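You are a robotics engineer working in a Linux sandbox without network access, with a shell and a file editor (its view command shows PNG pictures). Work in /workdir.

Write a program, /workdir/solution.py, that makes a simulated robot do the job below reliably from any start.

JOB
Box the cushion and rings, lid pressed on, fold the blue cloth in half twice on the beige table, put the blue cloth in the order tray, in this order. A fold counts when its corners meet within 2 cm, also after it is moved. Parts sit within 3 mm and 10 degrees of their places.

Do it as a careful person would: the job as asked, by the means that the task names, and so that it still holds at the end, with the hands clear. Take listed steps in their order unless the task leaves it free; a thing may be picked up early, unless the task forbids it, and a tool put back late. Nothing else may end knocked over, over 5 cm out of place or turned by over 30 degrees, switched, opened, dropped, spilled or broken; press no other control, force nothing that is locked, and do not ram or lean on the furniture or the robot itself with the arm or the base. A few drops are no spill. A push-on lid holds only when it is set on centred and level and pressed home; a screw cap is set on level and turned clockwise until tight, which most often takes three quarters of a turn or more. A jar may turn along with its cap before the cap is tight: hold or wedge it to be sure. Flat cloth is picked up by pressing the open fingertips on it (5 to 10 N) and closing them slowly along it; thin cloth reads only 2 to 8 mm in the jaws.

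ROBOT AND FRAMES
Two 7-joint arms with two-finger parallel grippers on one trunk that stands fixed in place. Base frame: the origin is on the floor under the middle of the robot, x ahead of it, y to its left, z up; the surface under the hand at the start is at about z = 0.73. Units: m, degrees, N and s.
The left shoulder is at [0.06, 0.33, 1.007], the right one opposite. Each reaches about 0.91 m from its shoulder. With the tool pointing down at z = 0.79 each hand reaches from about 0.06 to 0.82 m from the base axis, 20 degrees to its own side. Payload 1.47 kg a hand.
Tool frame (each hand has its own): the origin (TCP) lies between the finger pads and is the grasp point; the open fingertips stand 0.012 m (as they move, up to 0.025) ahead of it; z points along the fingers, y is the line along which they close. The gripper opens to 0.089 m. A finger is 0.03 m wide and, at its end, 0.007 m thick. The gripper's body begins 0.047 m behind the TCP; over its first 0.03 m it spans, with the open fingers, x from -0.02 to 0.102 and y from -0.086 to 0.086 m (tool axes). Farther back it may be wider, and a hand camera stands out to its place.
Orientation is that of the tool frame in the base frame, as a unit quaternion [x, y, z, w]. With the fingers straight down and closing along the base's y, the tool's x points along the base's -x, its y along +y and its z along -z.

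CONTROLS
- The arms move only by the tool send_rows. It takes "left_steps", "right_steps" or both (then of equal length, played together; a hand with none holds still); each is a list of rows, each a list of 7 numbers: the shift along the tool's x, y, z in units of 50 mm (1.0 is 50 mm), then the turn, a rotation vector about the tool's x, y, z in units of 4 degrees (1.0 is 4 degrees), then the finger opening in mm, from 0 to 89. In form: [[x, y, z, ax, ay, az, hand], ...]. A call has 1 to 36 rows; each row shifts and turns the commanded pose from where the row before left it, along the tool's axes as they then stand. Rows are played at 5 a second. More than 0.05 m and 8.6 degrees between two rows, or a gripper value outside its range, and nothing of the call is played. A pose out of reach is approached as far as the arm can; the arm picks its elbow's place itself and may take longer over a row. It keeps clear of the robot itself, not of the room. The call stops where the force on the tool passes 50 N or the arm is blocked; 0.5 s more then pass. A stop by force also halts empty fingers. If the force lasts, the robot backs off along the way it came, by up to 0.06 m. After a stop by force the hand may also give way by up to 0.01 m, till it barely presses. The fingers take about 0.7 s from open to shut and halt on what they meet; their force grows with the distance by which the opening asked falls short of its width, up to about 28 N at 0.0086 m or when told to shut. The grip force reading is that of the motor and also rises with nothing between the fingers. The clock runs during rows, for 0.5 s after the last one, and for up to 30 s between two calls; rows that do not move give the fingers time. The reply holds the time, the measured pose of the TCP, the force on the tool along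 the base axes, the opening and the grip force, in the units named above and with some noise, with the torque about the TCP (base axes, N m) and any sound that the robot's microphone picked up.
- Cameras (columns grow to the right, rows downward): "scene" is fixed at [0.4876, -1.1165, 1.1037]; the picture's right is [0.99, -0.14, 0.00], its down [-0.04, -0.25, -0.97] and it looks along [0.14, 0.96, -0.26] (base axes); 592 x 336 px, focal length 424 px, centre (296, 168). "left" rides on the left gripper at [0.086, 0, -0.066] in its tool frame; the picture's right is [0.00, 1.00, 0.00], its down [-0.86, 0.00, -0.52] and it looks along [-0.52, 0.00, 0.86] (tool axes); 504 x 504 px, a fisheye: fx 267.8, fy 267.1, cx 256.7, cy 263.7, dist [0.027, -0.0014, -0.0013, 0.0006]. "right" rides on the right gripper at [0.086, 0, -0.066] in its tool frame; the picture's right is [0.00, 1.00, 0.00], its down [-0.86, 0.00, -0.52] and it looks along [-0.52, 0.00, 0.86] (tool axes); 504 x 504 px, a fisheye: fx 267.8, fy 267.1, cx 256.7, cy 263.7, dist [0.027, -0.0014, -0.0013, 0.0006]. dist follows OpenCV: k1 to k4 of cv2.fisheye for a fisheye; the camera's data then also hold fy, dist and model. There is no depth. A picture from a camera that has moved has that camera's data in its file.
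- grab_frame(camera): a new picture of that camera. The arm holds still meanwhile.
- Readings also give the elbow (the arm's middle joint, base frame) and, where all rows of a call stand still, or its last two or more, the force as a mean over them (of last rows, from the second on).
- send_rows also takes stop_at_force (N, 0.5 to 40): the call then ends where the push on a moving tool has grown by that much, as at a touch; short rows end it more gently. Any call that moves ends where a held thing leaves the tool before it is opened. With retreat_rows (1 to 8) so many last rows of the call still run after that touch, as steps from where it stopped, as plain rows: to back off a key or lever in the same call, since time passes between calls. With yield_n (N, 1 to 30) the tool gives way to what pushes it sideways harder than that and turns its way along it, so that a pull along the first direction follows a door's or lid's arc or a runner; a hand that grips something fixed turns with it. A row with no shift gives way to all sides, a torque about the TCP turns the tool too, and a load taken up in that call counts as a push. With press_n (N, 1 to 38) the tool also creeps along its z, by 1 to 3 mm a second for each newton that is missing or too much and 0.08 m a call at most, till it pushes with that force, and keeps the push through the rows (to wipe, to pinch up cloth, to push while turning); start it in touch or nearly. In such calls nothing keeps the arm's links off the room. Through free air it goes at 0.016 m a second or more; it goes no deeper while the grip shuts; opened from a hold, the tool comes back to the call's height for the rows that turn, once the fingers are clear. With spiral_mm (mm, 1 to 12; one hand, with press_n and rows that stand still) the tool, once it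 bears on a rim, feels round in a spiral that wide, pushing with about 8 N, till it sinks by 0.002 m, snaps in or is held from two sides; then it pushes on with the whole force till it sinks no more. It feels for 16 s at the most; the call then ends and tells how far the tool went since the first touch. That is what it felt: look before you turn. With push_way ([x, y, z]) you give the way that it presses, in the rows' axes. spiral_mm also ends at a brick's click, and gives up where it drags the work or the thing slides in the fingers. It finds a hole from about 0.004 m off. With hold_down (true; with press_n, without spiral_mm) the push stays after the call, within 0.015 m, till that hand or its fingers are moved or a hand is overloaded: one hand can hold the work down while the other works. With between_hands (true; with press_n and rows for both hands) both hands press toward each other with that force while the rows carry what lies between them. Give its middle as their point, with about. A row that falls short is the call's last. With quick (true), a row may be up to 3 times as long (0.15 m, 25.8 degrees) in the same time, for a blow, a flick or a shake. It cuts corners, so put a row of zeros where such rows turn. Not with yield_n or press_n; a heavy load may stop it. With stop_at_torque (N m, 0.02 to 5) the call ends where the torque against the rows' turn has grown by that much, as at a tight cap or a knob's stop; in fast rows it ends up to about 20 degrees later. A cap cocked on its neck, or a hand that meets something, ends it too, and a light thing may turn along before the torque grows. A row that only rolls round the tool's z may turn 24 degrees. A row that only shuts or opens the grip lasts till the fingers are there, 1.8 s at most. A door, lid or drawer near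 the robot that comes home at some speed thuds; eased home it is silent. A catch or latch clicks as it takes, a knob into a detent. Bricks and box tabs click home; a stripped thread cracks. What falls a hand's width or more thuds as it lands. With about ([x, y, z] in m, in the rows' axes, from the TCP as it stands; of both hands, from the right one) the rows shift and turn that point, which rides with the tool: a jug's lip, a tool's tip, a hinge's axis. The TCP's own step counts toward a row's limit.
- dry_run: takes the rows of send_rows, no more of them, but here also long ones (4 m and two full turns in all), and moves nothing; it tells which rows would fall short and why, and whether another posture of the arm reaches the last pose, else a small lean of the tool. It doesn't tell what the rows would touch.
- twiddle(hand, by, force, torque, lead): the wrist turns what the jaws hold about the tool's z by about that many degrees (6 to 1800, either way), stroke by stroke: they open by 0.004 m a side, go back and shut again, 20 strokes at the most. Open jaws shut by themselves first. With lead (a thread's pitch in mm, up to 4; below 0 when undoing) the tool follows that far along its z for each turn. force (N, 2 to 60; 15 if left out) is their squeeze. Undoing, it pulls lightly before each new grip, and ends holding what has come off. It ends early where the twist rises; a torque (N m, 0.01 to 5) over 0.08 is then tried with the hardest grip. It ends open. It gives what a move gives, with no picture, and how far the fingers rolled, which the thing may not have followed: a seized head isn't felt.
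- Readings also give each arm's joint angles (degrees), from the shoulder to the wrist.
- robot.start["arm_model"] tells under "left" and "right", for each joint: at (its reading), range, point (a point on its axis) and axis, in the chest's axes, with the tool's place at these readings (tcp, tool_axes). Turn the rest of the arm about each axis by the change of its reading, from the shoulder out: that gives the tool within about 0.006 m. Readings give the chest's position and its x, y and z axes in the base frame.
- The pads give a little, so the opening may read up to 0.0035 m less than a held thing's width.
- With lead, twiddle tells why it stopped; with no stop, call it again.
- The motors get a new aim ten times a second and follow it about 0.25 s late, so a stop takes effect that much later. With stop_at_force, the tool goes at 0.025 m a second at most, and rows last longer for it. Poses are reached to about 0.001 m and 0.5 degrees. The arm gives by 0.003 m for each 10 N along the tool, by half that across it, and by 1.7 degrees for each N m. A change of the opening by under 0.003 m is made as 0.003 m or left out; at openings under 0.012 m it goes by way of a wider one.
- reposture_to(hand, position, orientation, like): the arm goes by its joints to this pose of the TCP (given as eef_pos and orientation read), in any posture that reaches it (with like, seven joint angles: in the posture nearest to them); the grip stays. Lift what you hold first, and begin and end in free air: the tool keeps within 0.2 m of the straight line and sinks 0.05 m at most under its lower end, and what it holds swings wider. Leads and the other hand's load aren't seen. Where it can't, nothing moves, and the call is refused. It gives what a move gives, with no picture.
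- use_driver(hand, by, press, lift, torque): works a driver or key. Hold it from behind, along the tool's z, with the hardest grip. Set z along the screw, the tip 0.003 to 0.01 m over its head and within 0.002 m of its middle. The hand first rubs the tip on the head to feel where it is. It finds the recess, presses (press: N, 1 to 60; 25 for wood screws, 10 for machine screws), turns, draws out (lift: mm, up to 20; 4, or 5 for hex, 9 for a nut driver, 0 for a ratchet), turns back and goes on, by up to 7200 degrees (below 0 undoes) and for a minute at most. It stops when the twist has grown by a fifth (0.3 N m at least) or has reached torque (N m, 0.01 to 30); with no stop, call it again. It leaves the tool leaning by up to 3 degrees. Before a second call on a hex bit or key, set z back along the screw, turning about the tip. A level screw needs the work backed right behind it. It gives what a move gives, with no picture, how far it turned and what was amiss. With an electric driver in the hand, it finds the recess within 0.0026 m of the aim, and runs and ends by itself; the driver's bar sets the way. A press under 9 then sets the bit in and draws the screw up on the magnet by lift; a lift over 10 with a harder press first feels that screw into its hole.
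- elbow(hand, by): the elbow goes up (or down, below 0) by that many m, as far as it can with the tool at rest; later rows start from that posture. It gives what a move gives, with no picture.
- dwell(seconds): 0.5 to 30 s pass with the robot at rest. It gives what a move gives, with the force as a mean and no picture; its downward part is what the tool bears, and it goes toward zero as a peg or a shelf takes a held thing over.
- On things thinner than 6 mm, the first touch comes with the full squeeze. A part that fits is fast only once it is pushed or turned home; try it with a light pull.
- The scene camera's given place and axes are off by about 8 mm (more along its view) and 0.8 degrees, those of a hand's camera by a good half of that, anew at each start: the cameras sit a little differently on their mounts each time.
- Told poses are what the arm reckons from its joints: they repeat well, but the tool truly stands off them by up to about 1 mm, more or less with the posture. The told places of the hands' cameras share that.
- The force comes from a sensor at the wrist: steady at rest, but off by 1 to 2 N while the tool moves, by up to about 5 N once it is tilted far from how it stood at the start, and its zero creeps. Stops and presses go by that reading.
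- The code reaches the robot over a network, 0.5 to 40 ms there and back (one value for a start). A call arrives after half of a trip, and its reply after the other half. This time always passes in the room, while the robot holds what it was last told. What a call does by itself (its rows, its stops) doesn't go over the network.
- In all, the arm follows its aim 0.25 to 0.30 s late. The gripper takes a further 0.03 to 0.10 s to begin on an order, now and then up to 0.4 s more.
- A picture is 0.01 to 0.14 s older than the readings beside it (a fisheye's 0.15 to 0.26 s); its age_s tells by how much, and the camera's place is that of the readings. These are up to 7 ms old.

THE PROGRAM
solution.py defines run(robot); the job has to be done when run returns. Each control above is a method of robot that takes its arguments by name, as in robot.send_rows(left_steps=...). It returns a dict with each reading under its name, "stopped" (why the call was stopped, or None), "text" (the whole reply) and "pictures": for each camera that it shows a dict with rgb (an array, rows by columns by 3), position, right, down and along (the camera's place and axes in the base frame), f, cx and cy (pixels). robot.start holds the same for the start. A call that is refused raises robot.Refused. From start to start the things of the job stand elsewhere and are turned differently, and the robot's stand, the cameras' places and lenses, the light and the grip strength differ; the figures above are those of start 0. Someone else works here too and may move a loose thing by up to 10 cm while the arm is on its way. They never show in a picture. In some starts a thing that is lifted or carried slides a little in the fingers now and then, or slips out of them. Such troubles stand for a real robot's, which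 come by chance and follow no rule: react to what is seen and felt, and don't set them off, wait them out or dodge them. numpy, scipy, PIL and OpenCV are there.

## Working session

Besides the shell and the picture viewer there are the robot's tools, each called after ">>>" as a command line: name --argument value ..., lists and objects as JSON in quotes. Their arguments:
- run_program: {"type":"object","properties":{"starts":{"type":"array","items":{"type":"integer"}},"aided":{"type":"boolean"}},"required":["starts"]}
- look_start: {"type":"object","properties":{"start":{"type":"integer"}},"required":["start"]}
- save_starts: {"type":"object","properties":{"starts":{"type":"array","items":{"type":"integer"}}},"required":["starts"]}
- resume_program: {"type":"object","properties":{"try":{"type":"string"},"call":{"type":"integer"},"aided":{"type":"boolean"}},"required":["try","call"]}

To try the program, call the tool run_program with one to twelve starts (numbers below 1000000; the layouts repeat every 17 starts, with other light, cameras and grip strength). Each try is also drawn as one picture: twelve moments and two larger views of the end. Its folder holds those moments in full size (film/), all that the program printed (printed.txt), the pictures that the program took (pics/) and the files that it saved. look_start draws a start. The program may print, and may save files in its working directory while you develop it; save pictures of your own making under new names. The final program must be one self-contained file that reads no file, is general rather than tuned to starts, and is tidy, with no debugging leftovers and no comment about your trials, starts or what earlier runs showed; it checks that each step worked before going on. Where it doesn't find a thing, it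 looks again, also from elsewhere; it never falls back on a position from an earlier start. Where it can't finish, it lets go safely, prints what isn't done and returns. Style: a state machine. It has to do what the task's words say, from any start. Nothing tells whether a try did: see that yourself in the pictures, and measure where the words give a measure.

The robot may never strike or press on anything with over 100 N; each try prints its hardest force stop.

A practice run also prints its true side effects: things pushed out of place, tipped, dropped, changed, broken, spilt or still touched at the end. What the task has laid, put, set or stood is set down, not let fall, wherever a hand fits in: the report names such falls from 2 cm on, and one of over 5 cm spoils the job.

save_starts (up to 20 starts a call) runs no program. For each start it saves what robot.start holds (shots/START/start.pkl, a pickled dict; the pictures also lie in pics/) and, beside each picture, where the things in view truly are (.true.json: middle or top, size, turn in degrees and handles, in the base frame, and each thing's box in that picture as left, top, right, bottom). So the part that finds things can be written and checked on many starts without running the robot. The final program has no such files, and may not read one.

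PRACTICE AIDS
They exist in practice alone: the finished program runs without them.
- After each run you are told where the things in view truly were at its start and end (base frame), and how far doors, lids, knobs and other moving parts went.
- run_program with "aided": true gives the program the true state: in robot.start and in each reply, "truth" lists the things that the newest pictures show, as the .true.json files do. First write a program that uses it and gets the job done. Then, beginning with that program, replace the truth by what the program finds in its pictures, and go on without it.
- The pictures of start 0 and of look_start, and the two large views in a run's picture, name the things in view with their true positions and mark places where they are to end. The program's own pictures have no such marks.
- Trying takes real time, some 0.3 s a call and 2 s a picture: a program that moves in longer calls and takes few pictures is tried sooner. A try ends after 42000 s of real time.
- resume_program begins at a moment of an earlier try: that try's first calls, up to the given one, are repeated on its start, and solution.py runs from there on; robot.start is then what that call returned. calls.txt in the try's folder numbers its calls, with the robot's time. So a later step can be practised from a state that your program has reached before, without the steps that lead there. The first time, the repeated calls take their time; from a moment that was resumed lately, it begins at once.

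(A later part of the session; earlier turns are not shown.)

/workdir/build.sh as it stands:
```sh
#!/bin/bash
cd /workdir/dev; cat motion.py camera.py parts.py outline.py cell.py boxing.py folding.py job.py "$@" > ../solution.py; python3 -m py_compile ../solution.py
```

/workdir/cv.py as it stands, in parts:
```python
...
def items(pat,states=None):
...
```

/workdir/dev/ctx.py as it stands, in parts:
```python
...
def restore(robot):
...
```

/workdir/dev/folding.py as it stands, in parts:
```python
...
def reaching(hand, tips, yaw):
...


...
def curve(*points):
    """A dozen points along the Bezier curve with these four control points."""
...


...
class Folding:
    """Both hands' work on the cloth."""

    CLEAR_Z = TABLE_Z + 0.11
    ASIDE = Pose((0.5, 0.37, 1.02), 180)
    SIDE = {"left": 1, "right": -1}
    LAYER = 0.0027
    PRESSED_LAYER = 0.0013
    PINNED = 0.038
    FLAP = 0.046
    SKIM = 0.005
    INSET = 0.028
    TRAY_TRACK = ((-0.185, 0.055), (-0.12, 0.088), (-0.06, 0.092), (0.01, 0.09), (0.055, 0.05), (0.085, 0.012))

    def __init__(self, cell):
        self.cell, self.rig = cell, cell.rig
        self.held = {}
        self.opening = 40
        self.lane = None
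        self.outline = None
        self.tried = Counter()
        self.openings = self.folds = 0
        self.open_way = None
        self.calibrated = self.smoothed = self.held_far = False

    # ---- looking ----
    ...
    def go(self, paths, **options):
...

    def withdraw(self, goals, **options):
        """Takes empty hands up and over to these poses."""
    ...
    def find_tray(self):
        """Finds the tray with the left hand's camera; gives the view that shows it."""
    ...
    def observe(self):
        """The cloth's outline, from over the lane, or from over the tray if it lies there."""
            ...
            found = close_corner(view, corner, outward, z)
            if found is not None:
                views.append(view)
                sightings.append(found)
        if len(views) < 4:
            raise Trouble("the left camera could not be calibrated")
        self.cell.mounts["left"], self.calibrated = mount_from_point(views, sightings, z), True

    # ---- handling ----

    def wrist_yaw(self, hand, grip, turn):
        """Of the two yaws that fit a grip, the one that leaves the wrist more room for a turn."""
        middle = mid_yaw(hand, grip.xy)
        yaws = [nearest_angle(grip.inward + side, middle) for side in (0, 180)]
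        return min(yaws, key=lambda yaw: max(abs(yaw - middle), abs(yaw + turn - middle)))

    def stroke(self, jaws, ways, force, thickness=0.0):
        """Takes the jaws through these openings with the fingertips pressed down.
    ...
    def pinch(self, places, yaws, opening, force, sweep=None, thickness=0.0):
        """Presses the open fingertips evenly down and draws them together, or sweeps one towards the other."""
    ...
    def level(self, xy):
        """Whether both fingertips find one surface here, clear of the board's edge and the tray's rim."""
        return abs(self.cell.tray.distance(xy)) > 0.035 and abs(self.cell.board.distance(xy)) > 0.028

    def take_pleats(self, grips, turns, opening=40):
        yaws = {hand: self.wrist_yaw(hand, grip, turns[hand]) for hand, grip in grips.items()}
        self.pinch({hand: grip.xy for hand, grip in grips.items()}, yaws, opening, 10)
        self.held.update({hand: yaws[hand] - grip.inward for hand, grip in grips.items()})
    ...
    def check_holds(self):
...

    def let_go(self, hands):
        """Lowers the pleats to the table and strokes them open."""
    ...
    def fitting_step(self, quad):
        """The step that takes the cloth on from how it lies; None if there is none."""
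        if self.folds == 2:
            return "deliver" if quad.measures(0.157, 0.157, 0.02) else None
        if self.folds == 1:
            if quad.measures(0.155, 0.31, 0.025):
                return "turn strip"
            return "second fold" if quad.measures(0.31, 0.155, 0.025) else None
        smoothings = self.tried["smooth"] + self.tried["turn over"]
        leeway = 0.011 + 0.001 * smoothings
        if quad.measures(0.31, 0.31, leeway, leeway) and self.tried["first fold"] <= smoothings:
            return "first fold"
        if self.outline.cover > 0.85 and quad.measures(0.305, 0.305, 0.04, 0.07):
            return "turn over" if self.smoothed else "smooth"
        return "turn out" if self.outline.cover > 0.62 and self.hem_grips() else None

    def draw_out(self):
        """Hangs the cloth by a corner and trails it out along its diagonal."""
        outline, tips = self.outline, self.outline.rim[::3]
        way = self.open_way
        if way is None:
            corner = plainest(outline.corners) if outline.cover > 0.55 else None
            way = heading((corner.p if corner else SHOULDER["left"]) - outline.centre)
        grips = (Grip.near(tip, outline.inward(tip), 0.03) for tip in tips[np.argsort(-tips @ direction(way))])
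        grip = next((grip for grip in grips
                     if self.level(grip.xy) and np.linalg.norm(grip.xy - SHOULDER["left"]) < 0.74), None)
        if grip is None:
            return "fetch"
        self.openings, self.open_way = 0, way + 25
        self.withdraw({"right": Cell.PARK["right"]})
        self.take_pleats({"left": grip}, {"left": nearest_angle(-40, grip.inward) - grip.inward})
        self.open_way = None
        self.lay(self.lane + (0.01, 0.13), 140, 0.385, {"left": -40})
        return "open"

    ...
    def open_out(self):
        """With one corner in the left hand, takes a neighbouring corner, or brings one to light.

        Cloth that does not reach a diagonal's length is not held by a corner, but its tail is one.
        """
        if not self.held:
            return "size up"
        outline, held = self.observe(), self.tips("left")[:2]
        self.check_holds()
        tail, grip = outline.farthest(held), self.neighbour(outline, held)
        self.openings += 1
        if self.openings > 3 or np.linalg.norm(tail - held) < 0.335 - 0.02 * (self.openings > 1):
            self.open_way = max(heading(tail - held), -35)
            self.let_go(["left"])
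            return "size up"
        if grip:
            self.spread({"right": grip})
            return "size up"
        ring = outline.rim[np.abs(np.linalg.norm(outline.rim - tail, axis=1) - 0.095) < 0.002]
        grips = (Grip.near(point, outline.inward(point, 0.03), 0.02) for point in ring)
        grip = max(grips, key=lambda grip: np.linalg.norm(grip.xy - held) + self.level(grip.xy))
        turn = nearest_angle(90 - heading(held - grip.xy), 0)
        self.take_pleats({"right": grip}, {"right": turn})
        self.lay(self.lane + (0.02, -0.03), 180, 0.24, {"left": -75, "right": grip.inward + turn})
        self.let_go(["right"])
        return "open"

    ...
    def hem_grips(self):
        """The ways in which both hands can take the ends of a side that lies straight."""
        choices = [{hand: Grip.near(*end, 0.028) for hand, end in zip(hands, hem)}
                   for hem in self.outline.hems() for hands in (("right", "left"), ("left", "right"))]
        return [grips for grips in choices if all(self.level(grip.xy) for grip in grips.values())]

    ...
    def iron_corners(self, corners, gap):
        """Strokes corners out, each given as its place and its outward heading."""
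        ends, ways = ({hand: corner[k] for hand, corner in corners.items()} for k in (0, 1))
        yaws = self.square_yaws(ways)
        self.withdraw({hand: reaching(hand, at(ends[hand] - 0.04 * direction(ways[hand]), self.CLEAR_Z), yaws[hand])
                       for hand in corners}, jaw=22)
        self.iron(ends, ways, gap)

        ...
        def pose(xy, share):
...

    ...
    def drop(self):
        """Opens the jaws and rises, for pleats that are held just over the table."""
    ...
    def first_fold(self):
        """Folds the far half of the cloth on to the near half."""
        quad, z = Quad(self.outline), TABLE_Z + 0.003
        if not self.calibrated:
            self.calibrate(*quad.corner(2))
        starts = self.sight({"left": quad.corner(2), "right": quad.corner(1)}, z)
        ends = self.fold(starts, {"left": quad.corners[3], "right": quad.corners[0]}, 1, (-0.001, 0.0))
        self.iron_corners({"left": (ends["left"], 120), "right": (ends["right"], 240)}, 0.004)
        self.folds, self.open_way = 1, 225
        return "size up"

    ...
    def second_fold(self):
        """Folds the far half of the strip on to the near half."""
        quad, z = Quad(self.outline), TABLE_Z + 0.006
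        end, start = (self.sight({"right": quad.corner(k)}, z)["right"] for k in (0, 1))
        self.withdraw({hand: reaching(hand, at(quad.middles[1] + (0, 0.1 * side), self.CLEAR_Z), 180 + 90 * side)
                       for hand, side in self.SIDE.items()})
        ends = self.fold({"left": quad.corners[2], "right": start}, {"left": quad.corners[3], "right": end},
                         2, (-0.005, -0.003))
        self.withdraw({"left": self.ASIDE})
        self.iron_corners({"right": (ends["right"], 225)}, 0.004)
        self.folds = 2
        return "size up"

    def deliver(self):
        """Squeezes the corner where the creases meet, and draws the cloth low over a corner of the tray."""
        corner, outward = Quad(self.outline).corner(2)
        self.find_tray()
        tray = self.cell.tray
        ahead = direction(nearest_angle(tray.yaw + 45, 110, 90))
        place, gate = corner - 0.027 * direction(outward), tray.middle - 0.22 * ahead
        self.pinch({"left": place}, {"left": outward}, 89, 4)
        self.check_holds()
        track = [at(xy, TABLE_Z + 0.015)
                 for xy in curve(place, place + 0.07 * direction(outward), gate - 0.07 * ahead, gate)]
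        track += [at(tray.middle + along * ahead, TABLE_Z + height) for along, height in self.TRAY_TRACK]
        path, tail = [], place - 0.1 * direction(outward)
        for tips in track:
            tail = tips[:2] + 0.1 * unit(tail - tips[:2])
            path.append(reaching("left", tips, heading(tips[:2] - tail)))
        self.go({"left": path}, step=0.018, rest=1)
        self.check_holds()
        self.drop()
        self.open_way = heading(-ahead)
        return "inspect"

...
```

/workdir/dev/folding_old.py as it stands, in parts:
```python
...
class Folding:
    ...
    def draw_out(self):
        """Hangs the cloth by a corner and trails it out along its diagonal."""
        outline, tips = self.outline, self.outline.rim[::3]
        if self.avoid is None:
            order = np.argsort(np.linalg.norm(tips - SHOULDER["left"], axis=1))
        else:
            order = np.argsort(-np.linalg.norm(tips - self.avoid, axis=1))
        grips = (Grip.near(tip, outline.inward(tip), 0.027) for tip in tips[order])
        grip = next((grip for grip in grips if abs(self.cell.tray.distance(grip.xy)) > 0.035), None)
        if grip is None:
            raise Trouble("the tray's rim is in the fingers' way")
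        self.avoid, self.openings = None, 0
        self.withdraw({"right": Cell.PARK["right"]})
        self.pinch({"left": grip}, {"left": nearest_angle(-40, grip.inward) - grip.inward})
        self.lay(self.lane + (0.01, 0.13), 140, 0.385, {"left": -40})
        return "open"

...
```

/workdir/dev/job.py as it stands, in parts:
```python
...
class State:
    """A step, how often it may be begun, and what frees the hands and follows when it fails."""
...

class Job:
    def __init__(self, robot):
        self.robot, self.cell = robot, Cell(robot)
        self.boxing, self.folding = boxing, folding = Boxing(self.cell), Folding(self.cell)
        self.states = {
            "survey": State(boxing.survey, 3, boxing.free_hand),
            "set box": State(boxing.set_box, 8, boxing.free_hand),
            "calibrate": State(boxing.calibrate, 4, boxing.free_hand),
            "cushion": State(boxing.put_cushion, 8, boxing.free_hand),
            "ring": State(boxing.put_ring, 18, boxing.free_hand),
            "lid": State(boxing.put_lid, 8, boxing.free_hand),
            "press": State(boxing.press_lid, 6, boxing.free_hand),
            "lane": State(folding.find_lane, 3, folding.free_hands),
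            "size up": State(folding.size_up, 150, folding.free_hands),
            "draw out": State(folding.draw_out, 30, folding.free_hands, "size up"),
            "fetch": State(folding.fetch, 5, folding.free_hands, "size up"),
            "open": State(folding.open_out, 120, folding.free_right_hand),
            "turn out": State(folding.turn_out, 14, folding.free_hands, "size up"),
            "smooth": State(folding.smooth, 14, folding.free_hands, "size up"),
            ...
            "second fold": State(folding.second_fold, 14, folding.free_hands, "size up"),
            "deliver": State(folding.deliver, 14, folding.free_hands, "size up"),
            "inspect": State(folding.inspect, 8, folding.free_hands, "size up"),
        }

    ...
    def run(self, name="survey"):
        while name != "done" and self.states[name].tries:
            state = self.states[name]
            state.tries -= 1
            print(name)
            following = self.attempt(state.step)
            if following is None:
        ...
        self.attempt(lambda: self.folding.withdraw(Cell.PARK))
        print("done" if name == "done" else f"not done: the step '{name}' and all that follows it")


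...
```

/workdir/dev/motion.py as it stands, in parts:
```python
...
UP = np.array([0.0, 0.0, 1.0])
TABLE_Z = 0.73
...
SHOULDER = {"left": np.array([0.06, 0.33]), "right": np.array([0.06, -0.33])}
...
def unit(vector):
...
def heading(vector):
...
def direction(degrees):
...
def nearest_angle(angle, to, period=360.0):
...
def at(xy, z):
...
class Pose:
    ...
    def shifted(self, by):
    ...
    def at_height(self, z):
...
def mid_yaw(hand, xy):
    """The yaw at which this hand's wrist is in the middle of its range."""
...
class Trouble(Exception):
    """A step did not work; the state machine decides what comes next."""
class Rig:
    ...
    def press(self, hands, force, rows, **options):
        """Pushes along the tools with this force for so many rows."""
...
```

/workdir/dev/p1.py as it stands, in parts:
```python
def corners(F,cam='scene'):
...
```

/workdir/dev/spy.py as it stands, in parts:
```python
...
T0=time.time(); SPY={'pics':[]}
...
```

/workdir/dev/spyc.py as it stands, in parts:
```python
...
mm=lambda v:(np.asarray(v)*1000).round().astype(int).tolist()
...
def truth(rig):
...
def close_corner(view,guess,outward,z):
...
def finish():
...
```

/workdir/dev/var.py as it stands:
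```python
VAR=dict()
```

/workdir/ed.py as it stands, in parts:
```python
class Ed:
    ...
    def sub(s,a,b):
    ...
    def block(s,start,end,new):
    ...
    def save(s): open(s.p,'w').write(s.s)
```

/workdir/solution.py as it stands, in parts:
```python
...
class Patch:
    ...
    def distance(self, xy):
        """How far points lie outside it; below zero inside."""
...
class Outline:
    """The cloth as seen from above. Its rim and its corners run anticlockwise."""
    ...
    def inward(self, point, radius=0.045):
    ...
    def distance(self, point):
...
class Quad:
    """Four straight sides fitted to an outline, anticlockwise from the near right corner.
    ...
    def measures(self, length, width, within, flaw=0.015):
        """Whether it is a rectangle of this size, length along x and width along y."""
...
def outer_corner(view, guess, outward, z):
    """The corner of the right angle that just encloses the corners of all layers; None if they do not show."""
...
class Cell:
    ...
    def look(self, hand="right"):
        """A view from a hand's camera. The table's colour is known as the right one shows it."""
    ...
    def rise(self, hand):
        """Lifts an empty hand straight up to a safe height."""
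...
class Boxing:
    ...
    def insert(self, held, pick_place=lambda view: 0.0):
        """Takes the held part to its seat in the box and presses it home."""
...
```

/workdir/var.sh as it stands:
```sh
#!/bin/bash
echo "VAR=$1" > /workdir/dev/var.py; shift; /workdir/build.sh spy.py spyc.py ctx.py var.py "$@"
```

```bash
cd /workdir; cp dev/folding.py dev/folding_v12.py; cp dev/job.py dev/job_v12.py; cat > /tmp/e1.py <<'E'
import sys; sys.path.insert(0,'/workdir')
from ed import Ed
e=Ed('folding.py')
e.sub("""    PINNED = 0.038
""","""    PRESSED_STACK = 0.0046
    PINNED = 0.038
""")
e.sub("""    INSET = 0.028
""","""    INSET = 0.028
    LAST_NEW_START = 1700
""")
e.sub("""        self.openings = self.folds = 0
        self.open_way = None
        self.calibrated = self.smoothed = self.held_far = False
""","""        self.draws = self.openings = self.folds = 0
        self.open_way = self.tray_floor = None
        self.calibrated = self.smoothed = self.held_far = self.met_on_table = False

    @property
    def may_start_anew(self):
        return self.rig.reading["time"] < self.LAST_NEW_START
""")
e.sub("""        return abs(self.cell.tray.distance(xy)) > 0.035 and abs(self.cell.board.distance(xy)) > 0.028
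""","""        return abs(self.cell.tray.distance(xy)) > 0.035 and abs(self.cell.board.distance(xy)) > 0.028

    def can_pinch(self, hand, xy):
        return self.level(xy) and np.linalg.norm(xy - SHOULDER[hand]) < 0.74
""")
e.sub("""        grip = next((grip for grip in grips
                     if self.level(grip.xy) and np.linalg.norm(grip.xy - SHOULDER["left"]) < 0.74), None)
""","""        grip = next((grip for grip in grips if self.can_pinch("left", grip.xy)), None)
""")
e.sub("outline.inward(tip), 0.03) for tip","outline.inward(tip), 0.027) for tip")
e.sub("        self.openings, self.open_way = 0, way + 25\n","        self.draws, self.openings, self.open_way = self.draws + 1, 0, way + 25\n")
e.sub("""            if quad.measures(0.155, 0.31, 0.025):
                return "turn strip"
""","""            if quad.measures(0.154, 0.315, 0.012 if self.may_start_anew and not self.tried["turn strip"] else 0.025):
                return "turn strip"
""")
e.sub("""return "deliver" if quad""","""return "check fold" if quad""")
e.sub("""        if self.openings > 3 or np.linalg.norm(tail - held) < 0.335 - 0.02 * (self.openings > 1):
            self.open_way = max(heading(tail - held), -35)
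            self.let_go(["left"])
            return "size up"
""","""        diagonal = 0.335 if self.draws == self.openings == 1 else 0.311
        if np.linalg.norm(tail - held) < diagonal or self.openings > (5 if grip else 3):
            self.outline, self.open_way = outline, max(heading(tail - held), -35)
            self.let_go(["left"])
            return "draw out"
""")
e.sub("""if all(self.level(grip.xy) for grip in grips.values())]""","""if all(self.can_pinch(hand, grips[hand].xy) for hand in grips)]""")
e.sub("""        \"\"\"Strokes corners out, each given as its place and its outward heading.\"\"\"
        ends, ways = ({hand: corner[k] for hand, corner in corners.items()} for k in (0, 1))
""","""        \"\"\"Strokes corners out, as far as the board; each is given as its place and its outward heading.\"\"\"
        ways = {hand: outward for hand, (_, outward) in corners.items()}
        ends = {hand: xy + 1.4 * min(0, self.cell.board.distance(xy)) * direction(outward)
                for hand, (xy, outward) in corners.items()}
""")
e.sub("1, (-0.001, 0.0))","1, (-0.004, 0.006))")
e.sub("2, (-0.005, -0.003))","2, (-0.012, 0.0))")
e.block("    def deliver(self):",None,'''    def check_fold(self):
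        """Feels whether the corners meet on the table."""
        xy, outward = Quad(self.outline).corner(0)
        floor = self.feel("right", xy + 0.045 * direction(outward - 90), outward, TABLE_Z)
        self.met_on_table = self.corners_meet("right", xy, outward, floor, 0.0012)
        if not self.met_on_table and self.may_start_anew:
            self.folds, self.tried = 0, Counter()
            raise Trouble("the cloth's corners do not meet")
        return "deliver"

    def deliver(self):
        """Squeezes the corner where the creases meet, and draws the cloth low over a corner of the tray."""
        corner, outward = Quad(self.outline).corner(2)
        self.find_tray()
        way = nearest_angle(self.cell.tray.yaw + 45, 110, 90)
        ahead, middle = direction(way), self.cell.tray.middle + 0.011 * direction(way - 45)
        self.tray_floor = self.feel("left", middle - 0.09 * ahead, way, TABLE_Z + 0.004)
        place, gate = corner - 0.027 * direction(outward), middle - 0.225 * ahead
        self.cell.rise("left")
        self.pinch({"left": place}, {"left": outward}, 89, 4)
        self.check_holds()
        track = [at(xy, TABLE_Z + 0.015)
                 for xy in curve(place, place + 0.07 * direction(outward), gate - 0.07 * ahead, gate)]
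        track += [at(middle + along * ahead, TABLE_Z + height) for along, height in self.TRAY_TRACK]
        path, tail = [], place - 0.1 * direction(outward)
        for tips in track:
            tail = tips[:2] + 0.1 * unit(tail - tips[:2])
            path.append(reaching("left", tips, heading(tips[:2] - tail)))
        self.go({"left": path}, step=0.018, rest=1)
        self.check_holds()
        self.drop()
        self.open_way = way + 180
        return "inspect"

    def inspect(self):
        """Makes sure that the cloth lies inside the tray, and that its corners still meet."""
        outline = Outline(self.find_tray(), self.cell.tray.middle)
        self.folds, self.tried = 0, Counter()
        if not outline.found or self.cell.tray.distance(outline.rim).max() > -0.002 or outline.cover > 0.33:
            raise Trouble("the cloth does not lie folded in the tray")
        quad = Quad(outline)
        xy, outward = quad.corner(np.argmax(quad.corners @ direction(self.open_way)))
        clear = self.cell.tray.distance(xy) < -0.014
        if clear and self.corners_meet("left", xy, outward, self.tray_floor, 0.00095) and self.met_on_table:
            return "done"
        if self.may_start_anew:
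            raise Trouble("the cloth's corners no longer meet")
        return "loose fold"
''')
e.sub('''    # ---- handling ----
''','''    # ---- feeling ----

    def feel(self, hand, xy, way, z):
        """Presses the shut fingertips down, crosswise to a way, on what is about this high; gives its height."""
        down = reaching(hand, at(xy, z + 0.006), nearest_angle(way + 90, mid_yaw(hand, xy), 180))
        if np.linalg.norm(self.tips(hand)[:2] - xy) > 0.05:
            self.withdraw({hand: down.at_height(self.CLEAR_Z)}, jaw=0)
        above = down.shifted(0.035 * UP)
        self.go({hand: [self.rig.pose(hand).at_height(above.p[2]), above, down]}, jaw=0, step=0.02)
        self.rig.press([hand], 5, 8)
        return self.tips(hand)[2]

    def corners_meet(self, hand, guess, outward, floor, leeway):
        """Whether all four layers reach the open corner: it is then about as thick there as farther in."""
        out, z = direction(outward), floor + 0.005
        self.withdraw({hand: reaching(hand, at(guess - 0.066 * out, TABLE_Z + 0.08),
                                      nearest_angle(outward + 180, mid_yaw(hand, guess)))}, jaw=20, rest=2)
        corner = outer_corner(self.cell.look(hand), guess, outward, z)
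        if corner is None:
            raise Trouble("a corner of the cloth does not show clearly")
        inner, outer = (self.feel(hand, corner - depth * out, outward, z) - floor for depth in (0.033, 0.013))
        print(f"  thickness: {1000 * outer:.1f} mm at the corner, {1000 * inner:.1f} mm farther in")
        return outer > 0.0035 and -0.0004 < (inner + self.PRESSED_STACK) / 2 - outer < leeway

    # ---- handling ----
''')
e.save()
j=Ed('job.py')
j.sub('''class Job:
    def __init__''','''class Job:
    TIME_LIMIT = 2700
    ENDINGS = {"done": "done",
               "loose fold": "not done: the cloth lies folded in the tray, but its corners were not felt to meet"}

    def __init__''')
j.sub('''State(folding.draw_out, 30,''','''State(folding.draw_out, 80,''')
j.sub('''            "deliver": State(''','''            "check fold": State(folding.check_fold, 20, folding.free_hands, "size up"),
            "deliver": State(''')
j.s=j.s.replace(', 14, folding',', 30, folding').replace('folding.inspect, 8','folding.inspect, 20')
j.sub('''while name != "done" and self.states[name].tries:''','''while name in self.states and self.states[name].tries and self.cell.rig.reading["time"] < self.TIME_LIMIT:''')
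j.sub('''            print(name)''','''            print(f"{self.cell.rig.reading['time']:4.0f} s: {name}")''')
j.sub('''print("done" if name == "done" else f"not done: the step '{name}' and all that follows it")''','''print(self.ENDINGS.get(name, f"not done: the step '{name}' and all that follows it"))''')
j.save()
E
python3 /tmp/e1.py && ./build.sh && wc solution.py && awk 'length>120' solution.py | wc -l; grep -n "def mid_yaw" -A6 dev/motion.py; grep -n "def press" -A8 dev/motion.py; grep -n "def distance" -A8 dev/*.py | grep -v folding | head -24; python3 at.py 129_start106 deliver; cat dev/ctx.py | tail -8 | cut -c1-200; cat var.sh; python3 -m pyflakes solution.py
```

```text
  2166  12078 105812 solution.py
9
96:def mid_yaw(hand, xy):
97-    """The yaw at which this hand's wrist is in the middle of its range."""
98-    return 180.0 + heading(np.asarray(xy)[:2] - SHOULDER[hand])
99-
100-
101-def in_reach(hand, pose, farthest=0.635):
102-    """Whether the wrist would be neither too near the shoulder nor too far from it."""
223:    def press(self, hands, force, rows, **options):
224-        """Pushes along the tools with this force for so many rows."""
225-        return self.send({hand: [[0, 0, 0, 0, 0, 0, self.jaw[hand]]] * rows for hand in hands},
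226-                         press_n=force, **options)
227-
228-    def shut(self, hand, opening=0.0):
229-        """Shuts the jaws towards an opening (mm), again if they stall with a weak grip."""
230-        for _ in range(3):
231-            self.set_jaws([hand], opening)
dev/outline.py:82:    def distance(self, point):
dev/outline.py-83-        return np.linalg.norm(self.rim - point, axis=1).min()
dev/outline.py-84-
dev/outline.py-85-    def farthest(self, point):
dev/outline.py-86-        return self.rim[np.argmax(np.linalg.norm(self.rim - point, axis=1))]
dev/outline.py-87-
dev/outline.py-88-    def hems(self):
dev/outline.py-89-        """Straight sides, each as a point and its inward direction for both ends.
dev/outline.py-90-
--
dev/parts.py:285:    def distance(self, xy):
dev/parts.py-286-        """How far points lie outside it; below zero inside."""
dev/parts.py-287-        beyond = np.abs((np.asarray(xy)[..., :2] - self.middle) @ self.axes) - self.half
dev/parts.py-288-        return np.linalg.norm(np.maximum(beyond, 0), axis=-1) + np.minimum(beyond.max(-1), 0)
dev/parts.py-289-
dev/parts.py-290-
dev/parts.py-291-def patch_of(grid, mask, sizes):
dev/parts.py-292-    """The rectangle round the mask's largest blob, if its sides are within these sizes."""
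dev/parts.py-293-    blob = largest(ndimage.binary_opening(mask, iterations=int(0.006 / grid.cell)))
129_start106 deliver 659.7 403
    sys.stdout=open('log.txt','w',1)
    job=Job(robot); cell,F=job.cell,job.folding
    c,lane,tm,th,ty,lm=CTX[0]
    cell.mounts['right']=np.array(c[0]); cell.table.colour=np.array(c[1],np.float32); cell.table.corner=np.array(c[2]); cell.board=Patch(*c[3])
    cell.tray=Patch(tm,2*th[0],2*th[1],ty); F.lane=np.array([max(c[2][0]+0.08,0.33),lane[1]])
    print('CTX',repr(c)); print(f'lane {F.lane} tray {np.array(tm)} {np.array(th)} {ty}')
    if lm and robot.start['time']>0: cell.mounts['left']=np.array(lm); F.calibrated=True
    return job
#!/bin/bash
echo "VAR=$1" > /workdir/dev/var.py; shift; /workdir/build.sh spy.py spyc.py ctx.py var.py "$@"
python3.13: No module named pyflakes
```

```bash
cd /workdir; grep -o "spy([A-Za-z]*,'[a-z_]*'" dev/spyc.py | tr '\n' ' '; grep -n "for n in\|for name in" dev/spyc.py | cut -c1-200; cat > dev/q37.py <<'E'
def run(robot):
    job=restore(robot); F=job.folding; F.folds=2; F.open_way=225; t=robot.start['time']
    cm=F.corners_meet
    def meet(h,*a):
        r=cm(h,*a); C=truth(F.rig); print('MEET',r,[mm(c-C[0]) for c in C]); return h=='right'
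    F.corners_meet=meet; job.TIME_LIMIT=t+215
    try: job.run('size up')
    finally: finish()
E
./var.sh "dict()" q37.py
```

```text
spy(Folding,'observe' spy(Folding,'find_lane' 
```

>>> resume_program --try "105_start92" --call 373 --aided true

```text
start 92: the program ran to its end; ended at 844 s after 128 calls; force stops 0; side effects: none; picture: runs/130_start92/film.png
truly, at the start (base frame, m): ring box middle [0.479, -0.032, 0.738], turned 5.0 degrees; ring cushion middle [0.529, -0.284, 0.747], turned -161.0 degrees; copper ring middle [0.385, -0.2, 0.75], turned -110.0 degrees; copper ring middle [0.526, -0.119, 0.741], turned -130.0 degrees; copper ring middle [0.311, -0.214, 0.75], turned 80.0 degrees; ring box lid middle [0.51, -0.215, 0.751], turned 177.0 degrees; blue cloth middle [0.482, 0.215, 0.746], its own corners [[0.531, 0.117, 0.731], [0.491, 0.215, 0.731], [0.406, 0.355, 0.731], [0.553, 0.213, 0.731]], 26% lying open; beige table top [0.646, 0.152, 0.73], turned 90.0 degrees; order tray top [0.44, 0.492, 0.734], turned -105.0 degrees; grey work board middle [0.38, -0.213, 0.737], turned -84.0 degrees; order tray middle [0.44, 0.492, 0.744], turned -105.0 degrees
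truly, at the end (base frame, m): ring box middle [0.692, -0.252, 0.738], turned -2.0 degrees; ring cushion middle [0.693, -0.252, 0.746], turned 179.0 degrees; copper ring middle [0.666, -0.251, 0.758], turned 179.0 degrees; copper ring middle [0.72, -0.253, 0.758], turned 179.0 degrees; copper ring middle [0.692, -0.252, 0.758], turned -1.0 degrees; ring box lid middle [0.692, -0.252, 0.762], turned 178.0 degrees; blue cloth middle [0.516, 0.126, 0.733], its own corners [[0.37, 0.286, 0.732], [0.676, 0.272, 0.734], [0.666, -0.034, 0.734], [0.397, 0.013, 0.732]], 93% lying open; beige table top [0.646, 0.152, 0.73], turned 90.0 degrees; order tray top [0.44, 0.492, 0.734], turned -105.0 degrees; grey work board middle [0.38, -0.214, 0.737], turned -84.0 degrees; order tray middle [0.44, 0.492, 0.744], turned -105.0 degrees
```

```bash
cd /workdir; grep -v CTX runs/130_start92/log.txt | cut -c1-140 | head -50
```

```text
lane [0.33  0.128] tray [0.443 0.496] [0.12 0.12] 74.9
 581 s: size up
 583.0 observe top1 cover 0.29 true [27, 6, 17, 7] quad [161, 165, 157, 168] flaw 15
 583 s: draw out
 601.7 pinch l 4.5mm 4N l@[350, 26] lean 0 cant 0
 613 s: open
 616.1 observe top2 cover 0.41
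 626 s: draw out
 641.0 pinch l 2.5mm 28N l@[563, 83] lean 0 cant 0
 654 s: open
 657.2 observe top3 cover 0.33 true [213, 79, 212, 22] quad [146, 220, 114, 322] flaw 29
 667 s: draw out
 681.0 pinch l 2.0mm 27N l@[498, 34] lean 1 cant -1
 694 s: open
 697.3 observe top4 cover 0.44
 715.2 pinch r 2.7mm 29N r@[534, 31] lean 1 cant -1
 737 s: open
 739.6 observe top5 cover 0.78 true [99, 262, 300, 243] quad [146, 280, 328, 356] flaw 28
 751.4 pinch r 2.5mm 28N r@[571, 101] lean 1 cant 0
 776 s: size up
 783.8 observe top6 cover 1.01 true [275, 294, 302, 269] quad [303, 311, 286, 308] flaw 27
 784 s: smooth
not done: the step 'size up' and all that follows it
END 2003
```

```bash
cd /workdir; cat > dev/q37.py <<'E'
def run(robot):
    job=restore(robot); F=job.folding; F.folds=2; F.open_way=225; t=robot.start['time']
    cm=F.corners_meet
    def meet(h,*a):
        r=cm(h,*a); C=truth(F.rig); print('MEET',r,[mm(c-C[0]) for c in C]); return True
    F.corners_meet=meet; job.TIME_LIMIT=t+150; F.outline=F.observe()
    try: job.run('check fold')
    finally: finish()
E
./var.sh "dict()" q37.py
```

```text
(no output)
```

>>> resume_program --try "105_start92" --call 373 --aided true

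```text
start 92: the program ran to its end; ended at 683 s after 54 calls; force stops 0; side effects: none; picture: runs/131_start92/film.png
truly, at the start (base frame, m): ring box middle [0.479, -0.032, 0.738], turned 5.0 degrees; ring cushion middle [0.529, -0.284, 0.747], turned -161.0 degrees; copper ring middle [0.385, -0.2, 0.75], turned -110.0 degrees; copper ring middle [0.526, -0.119, 0.741], turned -130.0 degrees; copper ring middle [0.311, -0.214, 0.75], turned 80.0 degrees; ring box lid middle [0.51, -0.215, 0.751], turned 177.0 degrees; blue cloth middle [0.482, 0.215, 0.746], its own corners [[0.531, 0.117, 0.731], [0.491, 0.215, 0.731], [0.406, 0.355, 0.731], [0.553, 0.213, 0.731]], 26% lying open; beige table top [0.646, 0.152, 0.73], turned 90.0 degrees; order tray top [0.44, 0.492, 0.734], turned -105.0 degrees; grey work board middle [0.38, -0.213, 0.737], turned -84.0 degrees; order tray middle [0.44, 0.492, 0.744], turned -105.0 degrees
truly, at the end (base frame, m): ring box middle [0.692, -0.252, 0.738], turned -2.0 degrees; ring box lid middle [0.692, -0.252, 0.762], turned 178.0 degrees; blue cloth middle [0.439, 0.505, 0.747], its own corners [[0.478, 0.418, 0.746], [0.479, 0.416, 0.744], [0.503, 0.42, 0.738], [0.511, 0.429, 0.735]], 21% lying open; beige table top [0.646, 0.152, 0.73], turned 90.0 degrees; order tray top [0.441, 0.492, 0.734], turned -105.0 degrees; grey work board middle [0.38, -0.213, 0.737], turned -84.0 degrees; order tray middle [0.441, 0.492, 0.744], turned -105.0 degrees
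```

```bash
cd /workdir; grep -v CTX runs/131_start92/log.txt | cut -c1-140 | head -50; nproc; uptime
```

```text
lane [0.33  0.128] tray [0.443 0.496] [0.12 0.12] 74.9
 583.1 observe top1 cover 0.29 true [27, 6, 17, 7] quad [160, 164, 157, 169] flaw 15
 583 s: check fold
  thickness: 3.2 mm at the corner, 4.5 mm farther in
MEET False [[0, 0, 0], [-5, -3, -2], [11, -15, 0], [12, -18, -1]]
 611 s: deliver
 622.0   delive before   -2,3,5 -15,15,9 -11,19,13 XY 22 3D 26
 645.4   delive pinched  -3,4,4 -13,16,15 -9,17,14 XY 21 3D 25
 645.4 pinch l 6.0mm 9N
 658.5   delive dropped  -11,4,3 -24,24,7 -21,25,9 XY 34 3D 35
 658 s: inspect
 658.5   delive final    -11,4,3 -24,25,7 -21,25,9 XY 35 3D 36
  thickness: 2.3 mm at the corner, 4.6 mm farther in
MEET False [[0, 0, 0], [2, -2, -2], [25, 3, -11], [34, 11, -12]]
 680.1 inspect top2 cover 0.29 true [34, 4, 25, 12] quad [160, 164, 157, 169] flaw 15 in tray 0.385
done
END 214
2
 20:41:53 up 12:50,  0 users,  load average: 0.10, 0.03, 0.01
```

```bash
cd /workdir; cp dev/full.py dev/full_129.py; cat > dev/full.py <<'E'
def capped(job,minutes):
    def wrap(st):
        f=st.step
        def g():
            if time.time()-T0>60*minutes:
                for s in job.states.values(): s.tries=0
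                raise Trouble('time cap')
            return f()
        st.step=g
    for st in job.states.values(): wrap(st)
def extras(job):
    global outer_corner
    import itertools
    F=job.folding; su=job.states['size up'].step; cm=F.corners_meet; oc=outer_corner
    def outer_corner(v,g,o,z):
        LAST['quiet']=True; LAST['state']='meet'; close_corner(v,g,o,z); LAST['state']=''; LAST['quiet']=False
        LAST['env']=r=oc(v,g,o,z); return r
    def sp(C,n): return int(max(np.linalg.norm((a-b)[:n]) for a,b in itertools.combinations(C,2))*1000+.5)
    def meet(h,g,o,*a):
        C0=truth(F.rig); r=cm(h,g,o,*a); C=truth(F.rig); C=C[np.argsort(C[:,2])]; A=np.array([direction(o-45),direction(o+45)])
        print('       MEET',h[0],r,f'XY {sp(C0,2)}>{sp(C,2)} 3D {sp(C0,3)}>{sp(C,3)}',*[','.join(map(str,mm(d))) for d in (LAST['env']-C[:,:2])@A.T],'dz',mm(np.ptp(C[:,2]))); return r
    def size_up():
        n=su()
        if LAST.get('was')==0 and LAST.get('pairs') and F.open_way==225 and LAST.get('n')=='first fold':
            C=truth(F.rig); print('       STRIP',n,*[mm(C[b]-C[a]) for a,b in LAST['pairs']])
        LAST['was'],LAST['n']=F.folds,n
        return n
    job.states['size up'].step=size_up; F.corners_meet=meet
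CAP=115
def run(robot):
    sys.stdout=open('log.txt','w',1)
    job=Job(robot); extras(job); capped(job,CAP)
    try: job.run()
    finally: finish()
E
grep -n "^mm\|def mm" dev/spy.py dev/spyc.py; grep -n "close_corner" -A9 dev/spyc.py | cut -c1-210 | head -30; ./build.sh spy.py spyc.py full.py
```

```text
dev/spyc.py:2:mm=lambda v:(np.asarray(v)*1000).round().astype(int).tolist()
94:_cc=close_corner; CLOSE=[]
95:def close_corner(view,guess,outward,z):
96-    r=_cc(view,guess,outward,z); t,h,pic,T,_=SPY['pics'][-1]; c=cloth_of({'truth':T}); C=np.array(c['own_corners']) if c else None
97-    CLOSE.append(dict(t=t,hand=h,pic=pic,C=C,guess=guess,outward=outward,z=z,r=r,p=view.p,R=view.R,state=LAST['state']))
98-    if LAST.get('quiet'): return r
99-    if r is None: print(f'{t:6.1f} sight {h} none')
100-    elif C is not None: print(f'{t:6.1f} sight {h}',*[','.join(map(str,mm(r-q[:2]))) for q in C[np.argsort(C[:,2])] if np.linalg.norm(r-q[:2])<0.04])
101-    return r
102-_cal=Folding.calibrate
103-def cal(self,*a):
104-    LAST['quiet']=True
```

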